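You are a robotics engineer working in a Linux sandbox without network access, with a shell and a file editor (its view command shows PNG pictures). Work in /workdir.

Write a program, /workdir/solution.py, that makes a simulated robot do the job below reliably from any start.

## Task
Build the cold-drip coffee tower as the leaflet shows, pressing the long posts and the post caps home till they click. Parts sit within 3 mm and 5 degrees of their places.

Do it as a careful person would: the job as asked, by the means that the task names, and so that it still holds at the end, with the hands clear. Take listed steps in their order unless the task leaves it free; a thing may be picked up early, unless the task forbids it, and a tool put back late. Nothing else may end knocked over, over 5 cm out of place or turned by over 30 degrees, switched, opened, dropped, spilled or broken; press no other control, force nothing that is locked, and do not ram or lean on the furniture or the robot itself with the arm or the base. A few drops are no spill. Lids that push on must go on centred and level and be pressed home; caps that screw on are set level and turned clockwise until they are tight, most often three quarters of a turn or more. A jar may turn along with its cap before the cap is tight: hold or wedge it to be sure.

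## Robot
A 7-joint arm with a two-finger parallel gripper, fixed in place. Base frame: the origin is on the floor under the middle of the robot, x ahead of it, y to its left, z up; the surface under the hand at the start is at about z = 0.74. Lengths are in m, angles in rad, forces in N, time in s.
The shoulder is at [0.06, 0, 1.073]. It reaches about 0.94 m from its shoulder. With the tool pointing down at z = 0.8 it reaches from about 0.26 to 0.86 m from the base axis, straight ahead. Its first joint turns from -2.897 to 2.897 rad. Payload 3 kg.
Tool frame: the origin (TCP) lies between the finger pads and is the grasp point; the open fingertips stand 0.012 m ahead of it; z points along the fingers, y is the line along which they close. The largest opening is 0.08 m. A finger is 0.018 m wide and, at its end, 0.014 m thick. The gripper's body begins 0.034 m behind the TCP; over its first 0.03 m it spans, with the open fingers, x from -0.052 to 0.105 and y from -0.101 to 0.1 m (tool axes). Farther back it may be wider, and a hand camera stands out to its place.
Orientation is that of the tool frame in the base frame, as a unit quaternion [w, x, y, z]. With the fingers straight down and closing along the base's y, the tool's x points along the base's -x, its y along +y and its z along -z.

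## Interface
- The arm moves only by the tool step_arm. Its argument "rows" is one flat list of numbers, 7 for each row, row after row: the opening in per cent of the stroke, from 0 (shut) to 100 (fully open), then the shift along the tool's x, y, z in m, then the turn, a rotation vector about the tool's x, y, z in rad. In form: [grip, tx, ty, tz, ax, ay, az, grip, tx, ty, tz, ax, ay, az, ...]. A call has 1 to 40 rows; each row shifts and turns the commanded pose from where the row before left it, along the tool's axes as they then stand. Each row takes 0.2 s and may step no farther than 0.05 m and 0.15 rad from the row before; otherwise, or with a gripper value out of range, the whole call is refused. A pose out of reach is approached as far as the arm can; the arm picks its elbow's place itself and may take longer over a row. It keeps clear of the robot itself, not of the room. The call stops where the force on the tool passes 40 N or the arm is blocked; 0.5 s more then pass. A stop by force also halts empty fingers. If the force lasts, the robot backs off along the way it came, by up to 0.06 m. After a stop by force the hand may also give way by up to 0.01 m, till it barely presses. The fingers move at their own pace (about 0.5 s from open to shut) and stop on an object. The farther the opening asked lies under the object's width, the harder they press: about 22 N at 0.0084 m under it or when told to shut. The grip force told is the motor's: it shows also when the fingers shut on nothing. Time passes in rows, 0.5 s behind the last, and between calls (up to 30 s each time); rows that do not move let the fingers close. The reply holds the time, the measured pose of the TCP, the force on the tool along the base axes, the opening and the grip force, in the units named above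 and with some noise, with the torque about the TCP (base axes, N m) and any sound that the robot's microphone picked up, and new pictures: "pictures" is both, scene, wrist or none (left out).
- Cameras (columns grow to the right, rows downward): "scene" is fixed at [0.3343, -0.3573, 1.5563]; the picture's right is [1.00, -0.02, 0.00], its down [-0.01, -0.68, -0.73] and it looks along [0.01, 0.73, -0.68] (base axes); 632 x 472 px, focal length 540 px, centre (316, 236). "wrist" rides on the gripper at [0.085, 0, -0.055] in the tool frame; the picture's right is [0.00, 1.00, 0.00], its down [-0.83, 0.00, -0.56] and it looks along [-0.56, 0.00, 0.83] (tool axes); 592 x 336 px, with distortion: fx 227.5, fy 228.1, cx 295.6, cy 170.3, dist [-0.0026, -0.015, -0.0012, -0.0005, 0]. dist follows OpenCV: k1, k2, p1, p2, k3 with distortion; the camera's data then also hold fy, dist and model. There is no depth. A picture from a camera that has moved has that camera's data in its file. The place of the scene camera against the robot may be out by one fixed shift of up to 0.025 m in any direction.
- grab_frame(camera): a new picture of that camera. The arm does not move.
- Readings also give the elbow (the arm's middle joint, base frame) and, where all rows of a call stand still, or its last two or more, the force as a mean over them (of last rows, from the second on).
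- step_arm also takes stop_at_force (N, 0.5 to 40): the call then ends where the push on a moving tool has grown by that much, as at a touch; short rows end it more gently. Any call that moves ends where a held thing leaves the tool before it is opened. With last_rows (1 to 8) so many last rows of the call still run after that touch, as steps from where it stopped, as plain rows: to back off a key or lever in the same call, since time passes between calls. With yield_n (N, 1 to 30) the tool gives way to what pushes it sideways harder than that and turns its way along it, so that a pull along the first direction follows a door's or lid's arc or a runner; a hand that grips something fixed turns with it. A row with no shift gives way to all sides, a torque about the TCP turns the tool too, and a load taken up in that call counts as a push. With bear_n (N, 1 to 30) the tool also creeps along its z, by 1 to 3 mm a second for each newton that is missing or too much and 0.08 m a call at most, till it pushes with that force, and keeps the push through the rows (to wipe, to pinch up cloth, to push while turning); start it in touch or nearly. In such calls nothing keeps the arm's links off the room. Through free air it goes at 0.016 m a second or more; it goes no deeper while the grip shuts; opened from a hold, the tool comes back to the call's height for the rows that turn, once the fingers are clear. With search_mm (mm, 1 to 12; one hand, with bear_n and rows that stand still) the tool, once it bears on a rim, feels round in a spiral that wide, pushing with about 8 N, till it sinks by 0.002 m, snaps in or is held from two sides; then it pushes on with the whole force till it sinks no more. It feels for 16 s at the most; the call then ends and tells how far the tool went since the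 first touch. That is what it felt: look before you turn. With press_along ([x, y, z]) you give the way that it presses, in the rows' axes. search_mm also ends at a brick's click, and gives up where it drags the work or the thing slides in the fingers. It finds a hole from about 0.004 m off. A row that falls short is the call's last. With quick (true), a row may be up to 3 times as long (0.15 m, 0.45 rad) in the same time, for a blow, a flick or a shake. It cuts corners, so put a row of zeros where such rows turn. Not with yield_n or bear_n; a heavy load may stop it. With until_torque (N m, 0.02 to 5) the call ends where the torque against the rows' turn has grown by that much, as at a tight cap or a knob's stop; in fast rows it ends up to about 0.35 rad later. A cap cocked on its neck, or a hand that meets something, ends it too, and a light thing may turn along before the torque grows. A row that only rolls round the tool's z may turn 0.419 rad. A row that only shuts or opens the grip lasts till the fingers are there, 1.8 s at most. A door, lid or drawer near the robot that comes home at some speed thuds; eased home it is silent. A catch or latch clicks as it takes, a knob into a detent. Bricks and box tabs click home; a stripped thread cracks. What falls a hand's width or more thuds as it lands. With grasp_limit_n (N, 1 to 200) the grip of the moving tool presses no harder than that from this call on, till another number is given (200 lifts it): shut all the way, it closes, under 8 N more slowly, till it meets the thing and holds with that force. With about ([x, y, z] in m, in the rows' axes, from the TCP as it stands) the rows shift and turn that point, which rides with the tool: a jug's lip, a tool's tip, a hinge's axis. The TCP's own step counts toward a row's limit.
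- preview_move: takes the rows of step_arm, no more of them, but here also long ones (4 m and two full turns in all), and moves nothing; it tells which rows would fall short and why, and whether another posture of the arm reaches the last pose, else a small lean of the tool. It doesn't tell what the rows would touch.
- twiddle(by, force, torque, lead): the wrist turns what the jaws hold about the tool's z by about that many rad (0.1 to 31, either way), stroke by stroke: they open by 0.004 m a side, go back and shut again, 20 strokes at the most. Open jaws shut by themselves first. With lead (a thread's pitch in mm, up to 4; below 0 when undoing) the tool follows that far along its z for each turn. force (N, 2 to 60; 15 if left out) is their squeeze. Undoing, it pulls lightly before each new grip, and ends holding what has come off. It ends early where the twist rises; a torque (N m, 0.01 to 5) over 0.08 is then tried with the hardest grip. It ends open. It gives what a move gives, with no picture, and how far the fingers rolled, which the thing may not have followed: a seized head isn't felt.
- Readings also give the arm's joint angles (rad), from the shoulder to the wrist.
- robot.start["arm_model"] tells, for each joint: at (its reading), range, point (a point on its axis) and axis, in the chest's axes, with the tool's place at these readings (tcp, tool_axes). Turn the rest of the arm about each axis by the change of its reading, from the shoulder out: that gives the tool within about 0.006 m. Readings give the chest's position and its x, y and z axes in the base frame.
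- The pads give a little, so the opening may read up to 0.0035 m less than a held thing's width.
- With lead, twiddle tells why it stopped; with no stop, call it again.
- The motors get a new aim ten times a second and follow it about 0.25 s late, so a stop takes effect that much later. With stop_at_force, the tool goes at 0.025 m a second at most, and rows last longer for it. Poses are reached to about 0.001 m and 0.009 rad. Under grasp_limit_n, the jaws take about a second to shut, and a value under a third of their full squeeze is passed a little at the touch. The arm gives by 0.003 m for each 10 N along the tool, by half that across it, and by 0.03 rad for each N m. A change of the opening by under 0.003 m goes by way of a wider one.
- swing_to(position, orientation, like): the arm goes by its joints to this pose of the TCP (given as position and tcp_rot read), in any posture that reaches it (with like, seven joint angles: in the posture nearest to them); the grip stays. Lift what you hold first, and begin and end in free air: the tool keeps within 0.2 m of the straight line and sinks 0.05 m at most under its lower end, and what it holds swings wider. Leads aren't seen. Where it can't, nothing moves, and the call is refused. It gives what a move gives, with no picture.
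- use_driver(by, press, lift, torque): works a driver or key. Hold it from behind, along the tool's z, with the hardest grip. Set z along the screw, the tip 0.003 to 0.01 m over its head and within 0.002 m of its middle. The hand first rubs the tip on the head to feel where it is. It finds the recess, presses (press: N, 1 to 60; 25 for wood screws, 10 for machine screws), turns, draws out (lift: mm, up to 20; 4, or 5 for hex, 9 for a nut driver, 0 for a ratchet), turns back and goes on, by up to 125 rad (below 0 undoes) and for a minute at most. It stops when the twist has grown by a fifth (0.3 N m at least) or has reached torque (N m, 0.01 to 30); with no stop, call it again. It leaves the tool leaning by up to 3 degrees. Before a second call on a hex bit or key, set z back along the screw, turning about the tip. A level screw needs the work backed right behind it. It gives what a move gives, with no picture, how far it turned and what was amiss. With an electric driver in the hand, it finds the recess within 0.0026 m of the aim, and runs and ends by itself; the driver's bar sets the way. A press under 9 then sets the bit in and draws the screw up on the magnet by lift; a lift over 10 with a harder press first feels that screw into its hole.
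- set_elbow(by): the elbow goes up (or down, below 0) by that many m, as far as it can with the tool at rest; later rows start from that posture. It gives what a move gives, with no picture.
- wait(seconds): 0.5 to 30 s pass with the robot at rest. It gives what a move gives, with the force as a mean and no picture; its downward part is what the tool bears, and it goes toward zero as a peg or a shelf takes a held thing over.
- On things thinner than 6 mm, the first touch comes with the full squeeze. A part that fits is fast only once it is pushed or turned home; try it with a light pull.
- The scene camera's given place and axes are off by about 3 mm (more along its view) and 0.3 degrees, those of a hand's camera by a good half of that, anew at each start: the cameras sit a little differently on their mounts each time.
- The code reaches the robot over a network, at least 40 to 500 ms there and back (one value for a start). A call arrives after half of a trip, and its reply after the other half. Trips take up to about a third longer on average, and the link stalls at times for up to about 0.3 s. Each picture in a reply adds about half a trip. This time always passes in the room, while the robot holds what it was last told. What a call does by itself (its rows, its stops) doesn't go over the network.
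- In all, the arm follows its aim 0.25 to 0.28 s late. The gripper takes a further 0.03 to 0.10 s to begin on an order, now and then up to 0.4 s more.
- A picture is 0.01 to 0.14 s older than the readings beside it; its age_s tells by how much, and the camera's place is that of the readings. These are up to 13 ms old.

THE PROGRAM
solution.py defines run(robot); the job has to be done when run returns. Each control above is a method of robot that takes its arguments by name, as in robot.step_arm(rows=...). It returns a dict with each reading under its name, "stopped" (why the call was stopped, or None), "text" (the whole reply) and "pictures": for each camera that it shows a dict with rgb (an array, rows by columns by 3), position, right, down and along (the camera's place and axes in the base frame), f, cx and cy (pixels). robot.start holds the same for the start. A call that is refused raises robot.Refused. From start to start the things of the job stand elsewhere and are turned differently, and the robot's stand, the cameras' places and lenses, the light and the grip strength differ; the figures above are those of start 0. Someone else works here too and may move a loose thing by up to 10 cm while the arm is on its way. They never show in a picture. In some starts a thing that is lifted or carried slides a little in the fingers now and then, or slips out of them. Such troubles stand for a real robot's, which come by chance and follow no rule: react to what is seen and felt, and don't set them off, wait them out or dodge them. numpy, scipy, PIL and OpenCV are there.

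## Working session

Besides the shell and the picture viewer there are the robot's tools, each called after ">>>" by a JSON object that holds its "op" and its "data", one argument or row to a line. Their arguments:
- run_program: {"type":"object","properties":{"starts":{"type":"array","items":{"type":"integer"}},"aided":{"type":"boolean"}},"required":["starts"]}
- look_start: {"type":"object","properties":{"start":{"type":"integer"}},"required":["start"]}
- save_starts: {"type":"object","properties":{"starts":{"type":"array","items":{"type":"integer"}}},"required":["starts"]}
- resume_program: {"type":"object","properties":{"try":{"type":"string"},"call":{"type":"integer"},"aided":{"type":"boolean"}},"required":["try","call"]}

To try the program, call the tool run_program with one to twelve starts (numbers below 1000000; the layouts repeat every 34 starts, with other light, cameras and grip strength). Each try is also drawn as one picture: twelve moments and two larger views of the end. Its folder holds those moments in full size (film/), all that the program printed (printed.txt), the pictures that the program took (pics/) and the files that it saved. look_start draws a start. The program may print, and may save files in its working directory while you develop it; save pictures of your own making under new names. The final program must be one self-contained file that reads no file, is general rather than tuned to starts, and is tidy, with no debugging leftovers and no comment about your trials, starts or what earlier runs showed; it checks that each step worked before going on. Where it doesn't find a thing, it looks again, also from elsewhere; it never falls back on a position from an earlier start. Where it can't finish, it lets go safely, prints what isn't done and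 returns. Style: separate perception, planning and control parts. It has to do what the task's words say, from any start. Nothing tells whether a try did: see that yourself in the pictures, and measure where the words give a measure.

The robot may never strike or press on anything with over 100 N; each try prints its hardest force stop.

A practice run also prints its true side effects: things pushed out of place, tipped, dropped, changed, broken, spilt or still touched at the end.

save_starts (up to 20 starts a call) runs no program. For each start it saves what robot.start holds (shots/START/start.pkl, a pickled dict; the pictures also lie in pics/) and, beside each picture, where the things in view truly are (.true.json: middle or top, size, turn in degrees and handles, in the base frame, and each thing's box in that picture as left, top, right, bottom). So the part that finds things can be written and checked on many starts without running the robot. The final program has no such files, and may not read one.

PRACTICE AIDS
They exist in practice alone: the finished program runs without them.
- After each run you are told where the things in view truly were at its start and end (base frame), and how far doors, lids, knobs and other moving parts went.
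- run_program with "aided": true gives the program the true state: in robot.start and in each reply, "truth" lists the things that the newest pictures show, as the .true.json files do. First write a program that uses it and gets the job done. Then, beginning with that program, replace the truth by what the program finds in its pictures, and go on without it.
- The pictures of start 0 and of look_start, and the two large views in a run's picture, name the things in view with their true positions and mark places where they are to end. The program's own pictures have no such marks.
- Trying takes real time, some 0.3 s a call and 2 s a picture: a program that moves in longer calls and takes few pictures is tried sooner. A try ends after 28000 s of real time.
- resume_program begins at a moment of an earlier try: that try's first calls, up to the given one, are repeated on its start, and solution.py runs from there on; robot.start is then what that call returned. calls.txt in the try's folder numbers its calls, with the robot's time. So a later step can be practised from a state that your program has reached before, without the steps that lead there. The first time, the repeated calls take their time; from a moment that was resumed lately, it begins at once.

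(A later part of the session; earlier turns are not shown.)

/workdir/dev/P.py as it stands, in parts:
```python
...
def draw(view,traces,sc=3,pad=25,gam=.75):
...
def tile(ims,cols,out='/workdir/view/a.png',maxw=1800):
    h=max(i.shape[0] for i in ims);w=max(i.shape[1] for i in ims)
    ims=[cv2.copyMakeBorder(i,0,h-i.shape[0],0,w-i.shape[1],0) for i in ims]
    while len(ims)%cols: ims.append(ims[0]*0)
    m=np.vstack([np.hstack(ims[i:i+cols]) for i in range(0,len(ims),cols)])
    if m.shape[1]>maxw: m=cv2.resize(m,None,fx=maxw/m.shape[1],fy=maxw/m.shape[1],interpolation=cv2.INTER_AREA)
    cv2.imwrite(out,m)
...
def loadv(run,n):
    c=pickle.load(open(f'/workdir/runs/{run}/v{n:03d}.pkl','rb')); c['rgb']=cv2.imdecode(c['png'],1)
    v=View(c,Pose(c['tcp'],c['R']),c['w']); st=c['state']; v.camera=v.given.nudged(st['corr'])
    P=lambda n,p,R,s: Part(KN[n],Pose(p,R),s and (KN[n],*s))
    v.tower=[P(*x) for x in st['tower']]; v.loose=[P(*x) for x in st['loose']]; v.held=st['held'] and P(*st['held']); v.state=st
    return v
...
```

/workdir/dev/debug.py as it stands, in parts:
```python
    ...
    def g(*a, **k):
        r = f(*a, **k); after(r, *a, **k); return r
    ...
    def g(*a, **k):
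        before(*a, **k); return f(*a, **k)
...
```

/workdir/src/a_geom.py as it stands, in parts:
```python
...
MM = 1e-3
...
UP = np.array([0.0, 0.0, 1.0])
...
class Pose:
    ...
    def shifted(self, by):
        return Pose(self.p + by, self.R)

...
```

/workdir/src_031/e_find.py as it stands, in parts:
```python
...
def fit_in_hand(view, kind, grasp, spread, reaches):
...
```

```bash
cd /workdir; sed -n '154,158p' runs/032_start78/log.txt | cut -c1-130; sed -n '188,192p;198,203p;210,218p' runs/032_start80/log.txt | cut -c1-130;  sed -n '220,222p' runs/032_start81/log.txt | cut -c1-130; echo; for d in runs/02[5-9]*/ runs/032*/; do awk -v d=$d '/^TAKE/{on=($2=="shower")} on&&/inhand firm/{printf "%s%s ", (n++?"":d" "), $NF} END{if(n)print ""}' $d/log.txt; done
```

```text
TAKE shower lid call 251 t 620 at [162.5 498.3   0. ] lean 0 pitch 0->0 turn 2->-3 hold 8 skew 0 cost 2.3 goal [584.3 556.1 236. ]
    v65 locate shower lid [-0.1  0.7  0. ] sup 0.93 n 245
    settle 0.7/7
    v66 inhand firm [-0.9  0.4  0.2  7.8 -0.1  0. ] foot [-0.4  1.  -0.2] sup 0.74 n 240 w 55.0
    v66 inhand slid [ 2.3 16.2 -7.3 24.2  2.5 -0. ] foot [-16.9   0.8   7.2] sup 0.37 n 252 w 55.0
TAKE shower lid call 307 t 790 at [ 60.9 544.6   0. ] lean 0 pitch 0->0 turn -30->-1 hold 8 skew 0 cost 2.3 goal [332.5 402.6 236.
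    v75 locate shower lid [-0.6 -1.  -0. ] sup 0.92 n 260
    settle 1.2/2
    v76 inhand firm [ 0.4 -0.1  0.1  1.5  0.3  0. ] foot [-0.1 -0.4 -0.1] sup 0.87 n 241 w 55.2
    v76 inhand slid [ 0.5  2.1 -2.2 64.2 -6.6 -0. ] foot [-3.2  1.1  2.1] sup 0.64 n 232 w 55.2
TAKE shower lid call 322 t 838 at [ 75.6 537.4   0. ] lean 0 pitch 0->0 turn -28->-1 hold 8 skew 0 cost 2.3 goal [332.5 402.6 236.
    v80 locate shower lid [-0.2  0.5  0. ] sup 0.96 n 256
    settle 0.8/7
    v81 inhand firm [ 0.7  0.1  0.1  1.1 -0.5 -0. ] foot [-0.4 -0.5 -0.1] sup 0.86 n 243 w 55.1
    v81 inhand slid [  0.8   2.5  -2.3  62.8 -10.8  -0. ] foot [-3.7  1.   2.3] sup 0.62 n 232 w 55.1
      HEARD  thud net 2 call 331 F [ 1.3 -1.2  2.7] z 244.3
TAKE shower lid call 337 t 889 at [156.9 500.6   0. ] lean 0 pitch 0->0 turn 31->-1 hold 8 skew 0 cost 2.2 goal [333.2 402.7 236. 
    v85 locate shower lid [-0.5  0.6 -0. ] sup 0.80 n 260
    settle 0.8/1
    v86 inhand firm [ 0.5 -0.1  0.1  5.5  0.2  0. ] foot [ 0.1 -0.4 -0.1] sup 0.72 n 243 w 55.2
    v86 inhand slid [-0.5  0.6 -1.8 30.4 37.2  0. ] foot [-1.6  0.8  1.8] sup 0.53 n 231 w 55.2
    v87 inhand firm [-0.4  0.6  0.   1.1 -1.1  0. ] foot [-0.7  0.2 -0. ] sup 0.69 n 242 w 55.2
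    v87 inhand slid [-0.1  0.4 -0.5 41.2 19.4  0. ] foot [-1.3  0.   0.5] sup 0.56 n 225 w 55.2
    v87 locate tower9 [-0.4  0.1 -5.4] sup 0.84 n 687
    feel -5 mm 3.5 N free F [ 0.1  0.6 -1. ] w 55.2 foot [332.9 402.7 253.7]
TAKE shower lid call 392 t 1124 at [ 527.2 -162.2    0. ] lean 0 pitch 0->0 turn 59->25 hold 8 skew 0 cost 2.4 goal [ 461.2 -455. 
    v113 locate shower lid [-1.5  0.5 -0. ] sup 0.54 n 258
    settle 0.6/6

runs/025_start1/ 55.1 54.8 
runs/025_start16/ 54.8 54.8 
runs/025_start22/ 54.5 54.5 
runs/025_start4/ 54.9 54.9 
runs/025_start6/ 54.4 54.4 
runs/027_start39/ 54.8 54.8 
runs/027_start41/ 54.5 54.5 
runs/027_start46/ 55.0 55.0 
runs/027_start49/ 55.2 55.2 
runs/027_start59/ 55.1 54.7 
runs/027_start65/ 55.3 55.3 
runs/032_start77/ 55.0 55.0 
runs/032_start78/ 55.0 54.9 54.9 
runs/032_start79/ 55.2 55.2 
runs/032_start80/ 55.2 55.1 55.2 55.2 
runs/032_start81/ 54.9 54.9 
runs/032_start82/ 54.9 54.9 awk: fatal: cannot open file `runs/028_start46//log.txt' for reading: No such file or directory
```

```bash
cd /workdir; sed -n '18,80p' runs/032_start81/log.txt | grep -v "settle\|slid" | cut -c1-130; echo; sed -n '193,225p;283,296p' runs/032_start78/log.txt | grep -v "settle" | cut -c1-130
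```

```text
TAKE long post call 65 t 220 at [ 325.8 -564.4    5.7] lean 74 pitch -38->36 turn 87->-0 hold 165 skew 0 cost 11.2 goal [ 521.4 -4
    v28 locate long post [0.4 0.7 1.1] sup 0.72 n 170
    v29 inhand firm [ 0.4 -0.1  0.  -0.4 -1.1 -0. ] foot [-0.3 -0.5  0.2] sup 0.79 n 106 w 9.0
    v30 inhand firm [-0.6  1.   0.   3.7  2.6  0. ] foot [-0.2  2.   0.1] sup 0.91 n 108 w 9.0
    v30 locate tower base [-0.2  0.7 -0. ] sup 0.96 n 52
    feel -9 mm 3.5 N free F [-0.2 -0.2  0.7] w 9.0 foot [ 521.  -425.    34.4]
    feel -13 mm 3.5 N free F [-0.4 -0.2 -0.2] w 9.0 foot [ 521.3 -425.    12.3]
    v31 locate long post [-0.3  0.   0. ] sup 0.80 n 60
    v31 locate tower2 [-0.7  0.3  9.2] sup 0.87 n 79
    v31 locate long post [-0.6  0.6  0. ] sup 0.88 n 58
  PRESS long post [ 519.9 -423.5  198.5] (14, 22, 30)
      HEARD  snap net 1 call 88 F [-0.5 -0.5  1.9] z 210.3
    feel -19 mm 14.0 N touch F [-0.5 -0.5  1.9] w 0.4 tip [ 521.2 -423.9  198.3]
TAKE long post call 89 t 287 at [ 297.3 -717.1    5. ] lean 0 pitch 0->0 turn -32->8 hold 165 skew 0 cost 1.5 goal [ 406.3 -419.  
    v32 locate long post [ 0.3 -0.2 -0. ] sup 0.84 n 89
    v33 inhand firm [-0.6  1.6  0.  -2.6 -1.3  0. ] foot [-0.2  1.1 -0. ] sup 0.89 n 83 w 9.2
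    v34 inhand firm [ 1.4  0.2  0.1  0.7 -0.4 -0. ] foot [-1.5 -0.4 -0.1] sup 0.92 n 79 w 9.2
    v34 locate tower2 [  1.   -0.3 -16.6] sup 0.90 n 308
    feel -7 mm 3.5 N free F [-0.1 -0.1  0.4] w 9.2 foot [ 408.3 -417.8   34.8]
    feel -13 mm 3.5 N touch F [ 0.6  0.  -0.5] w 9.2 foot [ 407.4 -418.4   20.3]
    feel -8 mm 8.0 N free F [-1.4  0.1  0.2] w 9.2 foot [ 407.5 -417.9   12.7]
    v35 locate long post [-0.4 -1.   0. ] sup 0.76 n 68
    v35 locate tower3 [-0.1 -0.5  6.8] sup 0.90 n 320
    v35 locate long post [ 0.  -0.4 -0. ] sup 0.78 n 68
  PRESS long post [ 407.5 -419.2  198.5] (14, 22, 30)
      HEARD  snap net 2 call 112 F [ 0.1 -0.2  1. ] z 210.2
    feel -19 mm 14.0 N touch F [ 0.1 -0.2  1. ] w 0.0 tip [ 408.  -419.5  198.2]
TAKE long post call 113 t 335 at [ 255.5 -760.2    5. ] lean 0 pitch 0->0 turn 1->-31 hold 165 skew 0 cost 1.6 goal [ 459.2 -520.7
    v36 locate long post [ 0.1 -0.3  0. ] sup 0.91 n 87
    v37 inhand firm [-0.6  1.3  0.1 -1.9 -2.2 -0. ] foot [-0.8  0.6 -0.1] sup 0.97 n 77 w 9.2
    v38 inhand firm [-0.6 -0.2 -0.  -0.9 -0.4  0. ] foot [0.6 0.3 0. ] sup 0.90 n 79 w 9.2
    v38 locate tower3 [ 0.   0.1 -6.7] sup 0.83 n 337
    feel -8 mm 3.5 N free F [ 0.1 -0.1  0.2] w 9.2 foot [ 459.  -520.9   34.3]
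      HEARD  snap net 3 call 128 F [ 1.1  0.1 -2.1] z 201.0
    feel -13 mm 3.5 N touch F [ 1.1  0.1 -2.1] w 8.9 foot [ 458.9 -519.3   24.6]
    feel -12 mm 8.0 N touch F [ 0.6 -0.2  0.9] w 8.9 foot [ 459.2 -519.7   24.6]
      HEARD  pop net 2 call 131 F [-0.3  0.4  0.2] z 219.6
    v39 inhand firm [-0.2 -0.6 -0.  -6.1  0.7  0. ] foot [ 1.6 -0.5  0. ] sup 0.66 n 77 w 8.9
    v39 locate tower3 [ -0.3  -0.6 -10.2] sup 0.80 n 336
    feel -8 mm 3.5 N touch F [0.5 0.  0.3] w 8.9 foot [ 457.4 -521.4   37.3]
  TROUBLE ('the long post met something on its way down',) call 134
    feel 0 mm 12.0 N free F [0.5 0.  0.3] w 8.9 foot [ 457.4 -521.4   37.3]
    feel -8 mm 5.0 N touch F [0.3 0.6 0.1] w 8.9 foot [ 256.  -760.8   33.4]
  TROUBLE ('the hand met something on its way down',) call 136
    feel -194 mm 3.5 N touch F [ 0.3 -0.1 -0.8] w 8.9 foot [ 256.  -760.7   33.4]
  follow_tower True [ 462.1 -455.3    0. ]
  CHECK views [40, 41, 42] at [ 455.3 -521.9  214. ] missing ['long post']
  take_in 3 views; missing ['long post']

TAKE short post call 307 t 790 at [568.1 297.6  18. ] lean 0 pitch 20->20 turn -81->-3 hold 108 skew 0 cost 3.5 goal [631.8 603.  
    v82 locate short post [0.4 0.9 0. ] sup 0.80 n 135
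    v83 inhand firm [ 0.4 -0.3  0.  -7.  -1.5 -0. ] foot [-0.5 -1.2  0.2] sup 0.94 n 147 w 9.3
    v83 inhand slid [ 0.5 -0.3 -0.2 -7.9 -2.4 -0. ] foot [-0.6 -1.2  0.4] sup 0.94 n 144 w 9.3
    v84 inhand firm [-0.8  0.5 -0.1  1.4  2.2  0. ] foot [ 1.   0.7 -0.3] sup 0.90 n 138 w 9.3
    v84 inhand slid [-3.4  0.5  0.7  2.  77.9 -0. ] foot [11.9  0.8 -5.3] sup 0.82 n 153 w 9.3
    v84 locate tower10 [0.7 0.3 3.2] sup 0.67 n 227
    feel -11 mm 3.5 N free F [ 0.2 -0.7 -0.3] w 9.3 foot [633.6 603.6 208.5]
    feel -15 mm 3.5 N free F [ 0.7 -0.7  0. ] w 9.3 foot [632.1 603.3 185.4]
    v85 locate short post [-1.1 -0.7  0. ] sup 0.79 n 95
    v85 locate tower11 [-1.1 -1.2  6.5] sup 0.91 n 237
    v85 locate short post [ 0.1  0.1 -0. ] sup 0.80 n 95
TAKE short post call 324 t 834 at [603.7 253.6  18. ] lean 0 pitch 0->0 turn -66->3 hold 108 skew 0 cost 1.1 goal [520.2 574.6 185
    v86 locate short post [ 0.4  1.2 -0. ] sup 0.91 n 111
    v87 inhand firm [ 0.6 -0.5  0.   1.  -3.6 -0. ] foot [-1.  -0.5 -0. ] sup 0.76 n 109 w 8.9
    v87 inhand slid [-1.3 -0.8 -3.8 -4.4 30.3 -0. ] foot [ 5.1 -0.4  3.8] sup 0.88 n 110 w 8.9
    v88 inhand firm [-0.4  0.7 -0.   1.1  1.4 -0. ] foot [ 0.4  0.9 -0. ] sup 0.81 n 105 w 8.9
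    v88 inhand slid [-3.7 -0.4 -6.7 50.5 64.4 -0. ] foot [10.6  7.9  6. ] sup 0.48 n 128 w 8.9
    v88 locate tower11 [ 0.1  0.2 -3. ] sup 0.84 n 637
    feel -7 mm 3.5 N free F [ 0.4 -1.2 -1. ] w 8.9 foot [520.  576.1 210.5]
    feel -14 mm 3.5 N touch F [-0.8  0.2  1. ] w 8.9 foot [520.7 576.  193.5]
    feel -8 mm 8.0 N touch F [-0.2  0.   1. ] w 8.9 foot [520.  576.5 193.4]
    v89 inhand firm [-1.8 -0.5 -0.  -1.3  8.5  0. ] foot [ 3.  -0.2 -0.1] sup 0.77 n 107 w 8.9
    v89 inhand slid [-3.6 -1.9 -6.3 52.2 59.4  0. ] foot [10.2  6.4  5.5] sup 0.41 n 126 w 8.9
    v89 locate tower11 [0.3 0.2 1.2] sup 0.87 n 616
    feel -8 mm 3.5 N free F [ 0.5  0.  -0.6] w 8.9 foot [522.1 576.  209.2]
    feel -14 mm 3.5 N touch F [-1.1  0.1 -0.3] w 8.9 foot [520.  575.3 193.4]
    feel -8 mm 8.0 N touch F [-0.5  0.6  0. ] w 8.9 foot [521.2 576.6 193.3]
    feel -15 mm 3.5 N touch F [0.7 0.  0.3] w 9.4 foot [517.6 573.1 190.3]
    feel -5 mm 8.0 N free F [0.  0.9 5.6] w 9.4 foot [517.7 573.  190.2]
  TROUBLE ('the short post does not go in',) call 454
    feel 13 mm 12.0 N free F [-0.3 -1.5 -0.4] w 9.4 foot [518.  573.3 209.6]
    v92 inhand firm [ 2.  -1.   0.   1.3 -6.   0. ] foot [-2.5 -1.3  0.1] sup 0.86 n 115 w 9.4
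    v92 inhand slid [  3.3  -0.8  -4.1   3.6 -14.2   0. ] foot [-4.7 -1.2  4.4] sup 0.91 n 115 w 9.4
    feel -20 mm 3.5 N touch F [ 0.1 -0.6  0. ] w 9.4 foot [604.  254.9  24.2]
    feel -10 mm 8.0 N touch F [-0.3  0.   1.3] w 9.4 foot [604.  255.4  24.3]
    feel -20 mm 3.5 N touch F [-0.2 -0.1  0.6] w 9.4 foot [604.8 252.9  24.1]
    feel -10 mm 8.0 N touch F [-0.6  0.5  0. ] w 9.4 foot [605.3 253.2  24. ]
    feel -20 mm 3.5 N touch F [-0.2 -0.2  0.1] w 9.4 foot [601.8 256.6  23.7]
```

```bash
cd /workdir/dev; cat > slide.py <<'E'
from P import *
ims=[]
for a in sys.argv[1:]:
  run,ns=a.split(':')
  for n in ns.split(','):
    v=loadv(run,int(n)); k,g=v.held.kind,v.held.pose; down=v.tool.R.T@-UP*[1,0,1]; R=[]
    for s in range(-3,24,3):
        p,f=fit_in_hand(v,k,g.shifted(down*s*MM),[1*MM,1*MM,1*MM,.01,.01],(6,4,3,2,1.5)); R.append((s,(p.p-g.p)@down*1e3,f))
    print(run,n,k.name,' '.join('%.0f:%.2f/%d'%(r[1],r[2].support,r[2].count) for r in R))
    b=max(R,key=lambda r:r[2].support); ims+=[draw(v,R[1][2].traces,4,12),draw(v,b[2].traces,4,12)]
tile(ims,len(ims) if len(ims)<9 else 8)
E
python slide.py 032_start81:37,38,39 032_start78:83,87,88,89,92
```

```text
032_start81 37 long post -1:0.96/77 -1:0.97/77 3:0.96/78 5:0.91/77 9:0.73/81 12:0.75/83 15:0.70/86 18:0.65/89 21:0.61/92
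032_start81 38 long post -3:0.87/83 0:0.90/79 3:0.85/81 6:0.84/79 9:0.80/81 12:0.81/81 14:0.79/84 17:0.76/87 20:0.68/91
032_start81 39 long post -3:0.78/83 0:0.77/79 3:0.73/78 6:0.74/81 9:0.72/81 12:0.71/83 15:0.78/86 18:0.73/90 21:0.69/90
032_start78 83 short post -3:0.93/147 0:0.96/144 2:0.86/149 6:0.65/156 9:0.64/154 13:0.68/155 15:0.69/150 18:0.65/147 20:0.64/147
032_start78 87 short post -3:0.77/109 0:0.76/109 3:0.77/106 7:0.84/109 10:0.86/111 13:0.88/113 15:0.88/112 17:0.88/113 20:0.79/109
032_start78 88 short post -3:0.79/104 0:0.81/105 3:0.78/106 8:0.60/116 9:0.70/115 11:0.72/113 15:0.63/116 17:0.74/115 21:0.65/114
032_start78 89 short post -2:0.77/108 1:0.77/107 3:0.75/109 7:0.75/118 10:0.82/115 11:0.88/114 14:0.82/116 18:0.77/116 21:0.83/112
032_start78 92 short post -3:0.89/114 -0:0.87/117 3:0.74/120 6:0.64/124 9:0.69/120 12:0.69/118 15:0.69/119 18:0.66/117 21:0.63/113
```

View /workdir/view/a.png

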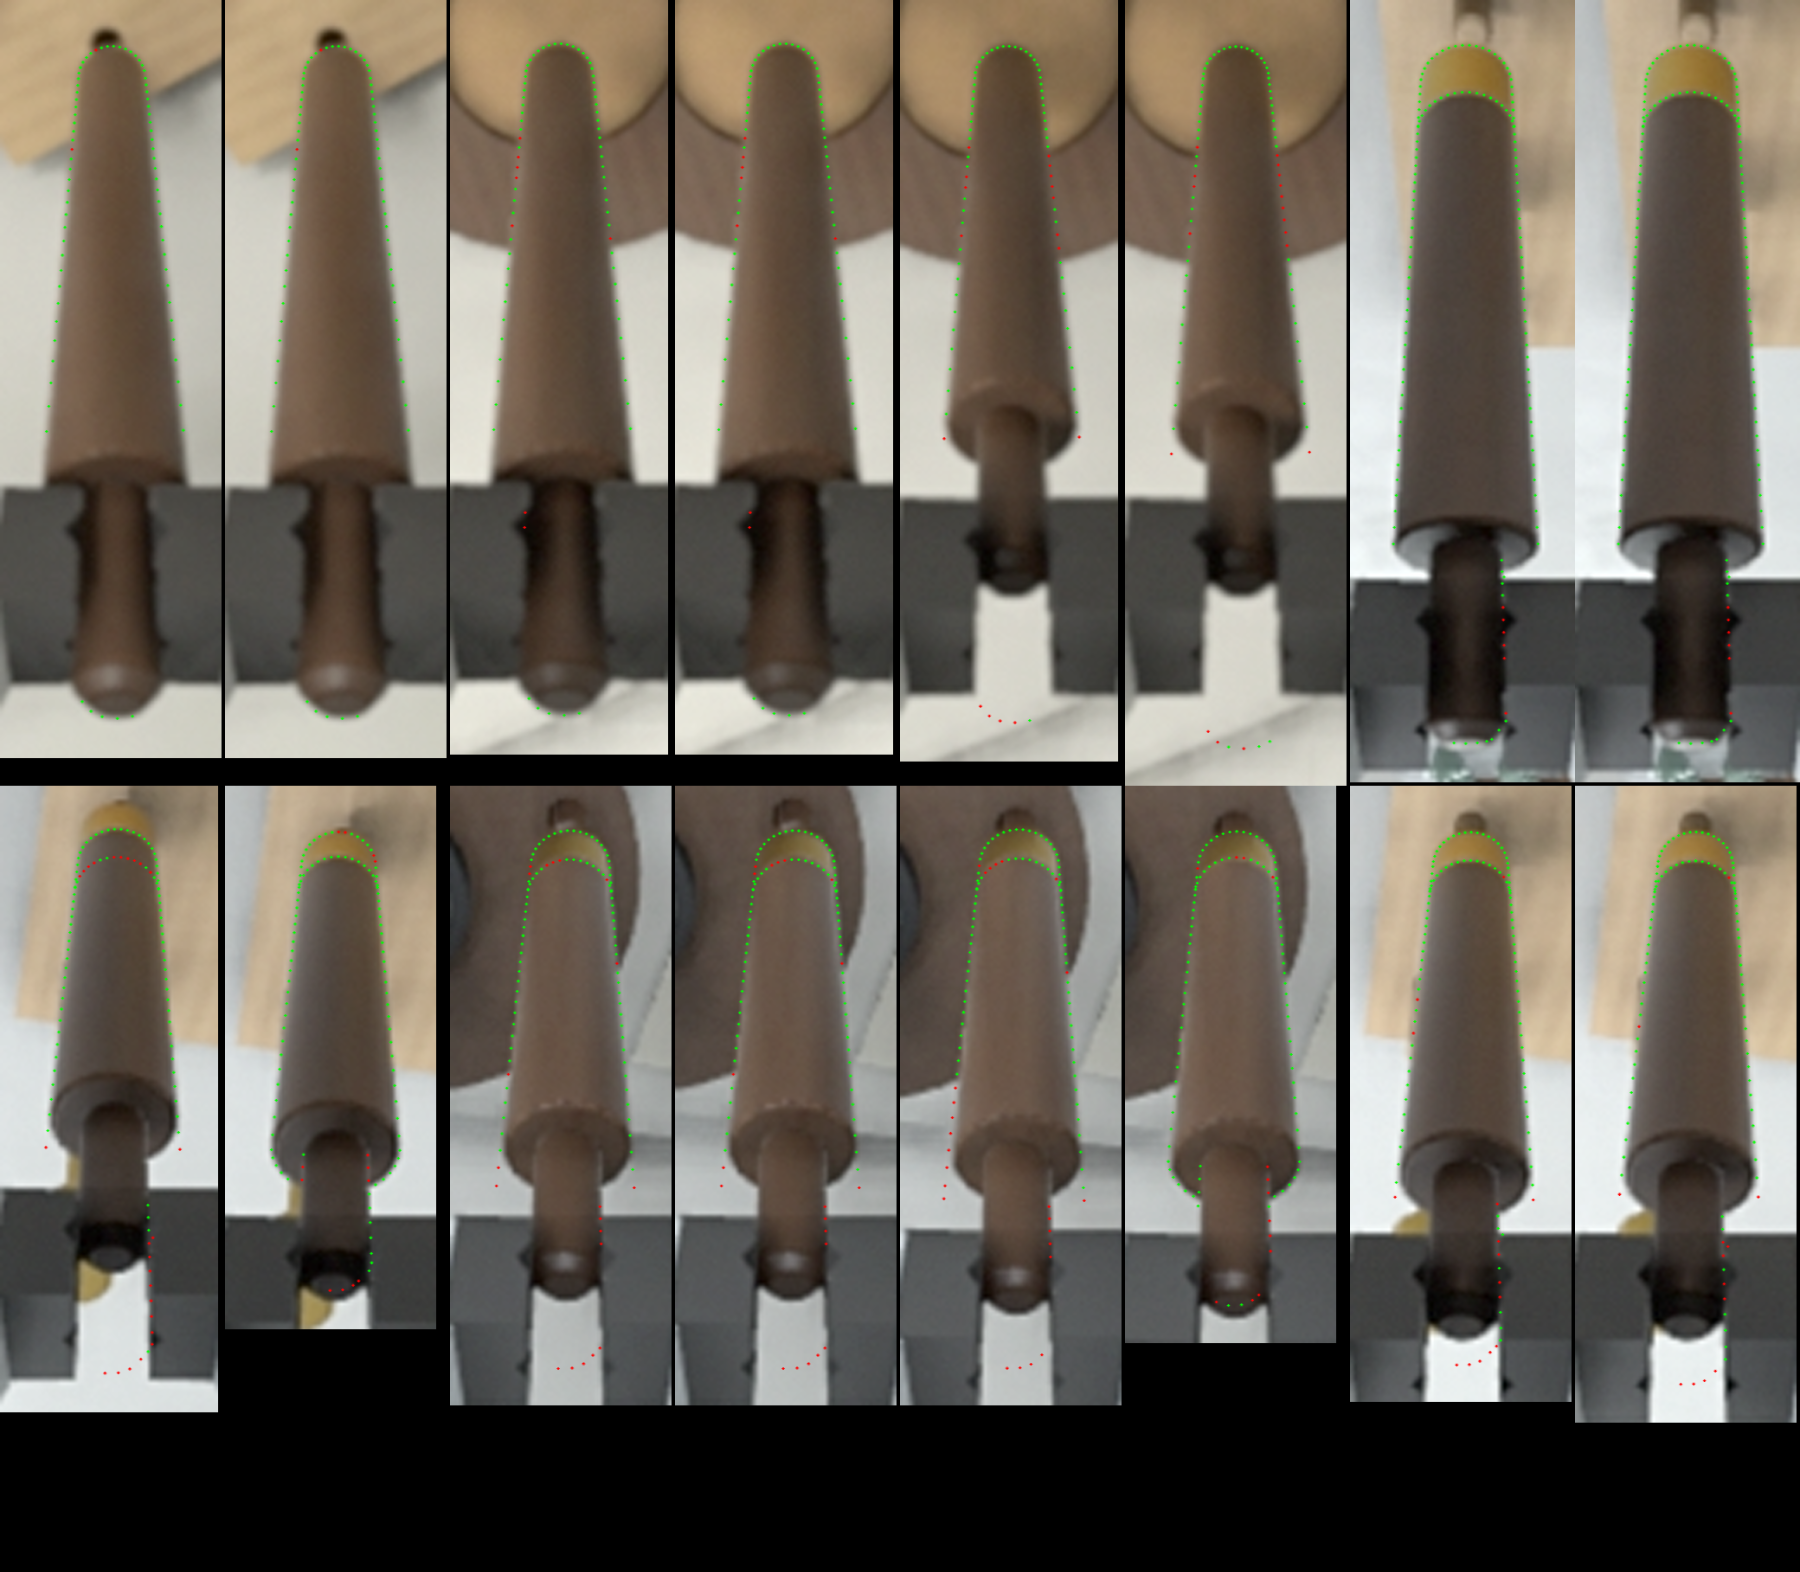

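```bash
cd /workdir/dev; python - <<'E'
from P import *
ims=[]
for run,n,S in (('032_start81',39,(12,15,18)),('032_start78',88,(8,11,14)),('031_start73',35,(16,19))):
    v=loadv(run,n); k,g=v.held.kind,v.held.pose; down=v.tool.R.T@-UP*[1,0,1]
    v.rgb=(v.rgb*np.where(v.usable,1,.6)[...,None]).astype('uint8') if v.light is not None else 0
    for s in S:
        p,f=fit_in_hand(v,k,g.shifted(down*s*MM),[1*MM,1*MM,2*MM,.02,.02],(8,6,4,3,2,1.5)); print(run,n,s,f.x*1e3,f.support,f.count); ims.append(draw(v,f.traces,4,22))
tile(ims,8)
E
```

```text
032_start81 39 12 [-0.07 -0.25 -3.1   7.3  -7.67  0.  ] 0.7674418604651163 86
032_start81 39 15 [ 0.14  0.07 -0.48  6.24 -6.95 -0.  ] 0.7790697674418605 86
032_start81 39 18 [ 0.35  0.37  2.11  5.39 -6.26 -0.  ] 0.7558139534883721 86
032_start78 88 8 [ -0.03   0.76  -1.57   6.03 -28.55  -0.  ] 0.8141592920353983 113
032_start78 88 11 [  0.12   0.87  -0.54   6.11 -32.57  -0.  ] 0.8928571428571429 112
032_start78 88 14 [  0.53   0.98   1.82   5.76 -32.47  -0.  ] 0.9196428571428571 112
031_start73 35 16 [ -1.73   0.51  -4.46   1.25 -10.88  -0.  ] 0.888 125
031_start73 35 19 [ -1.6    0.77  -1.7    0.61 -10.43  -0.  ] 0.888 125
```

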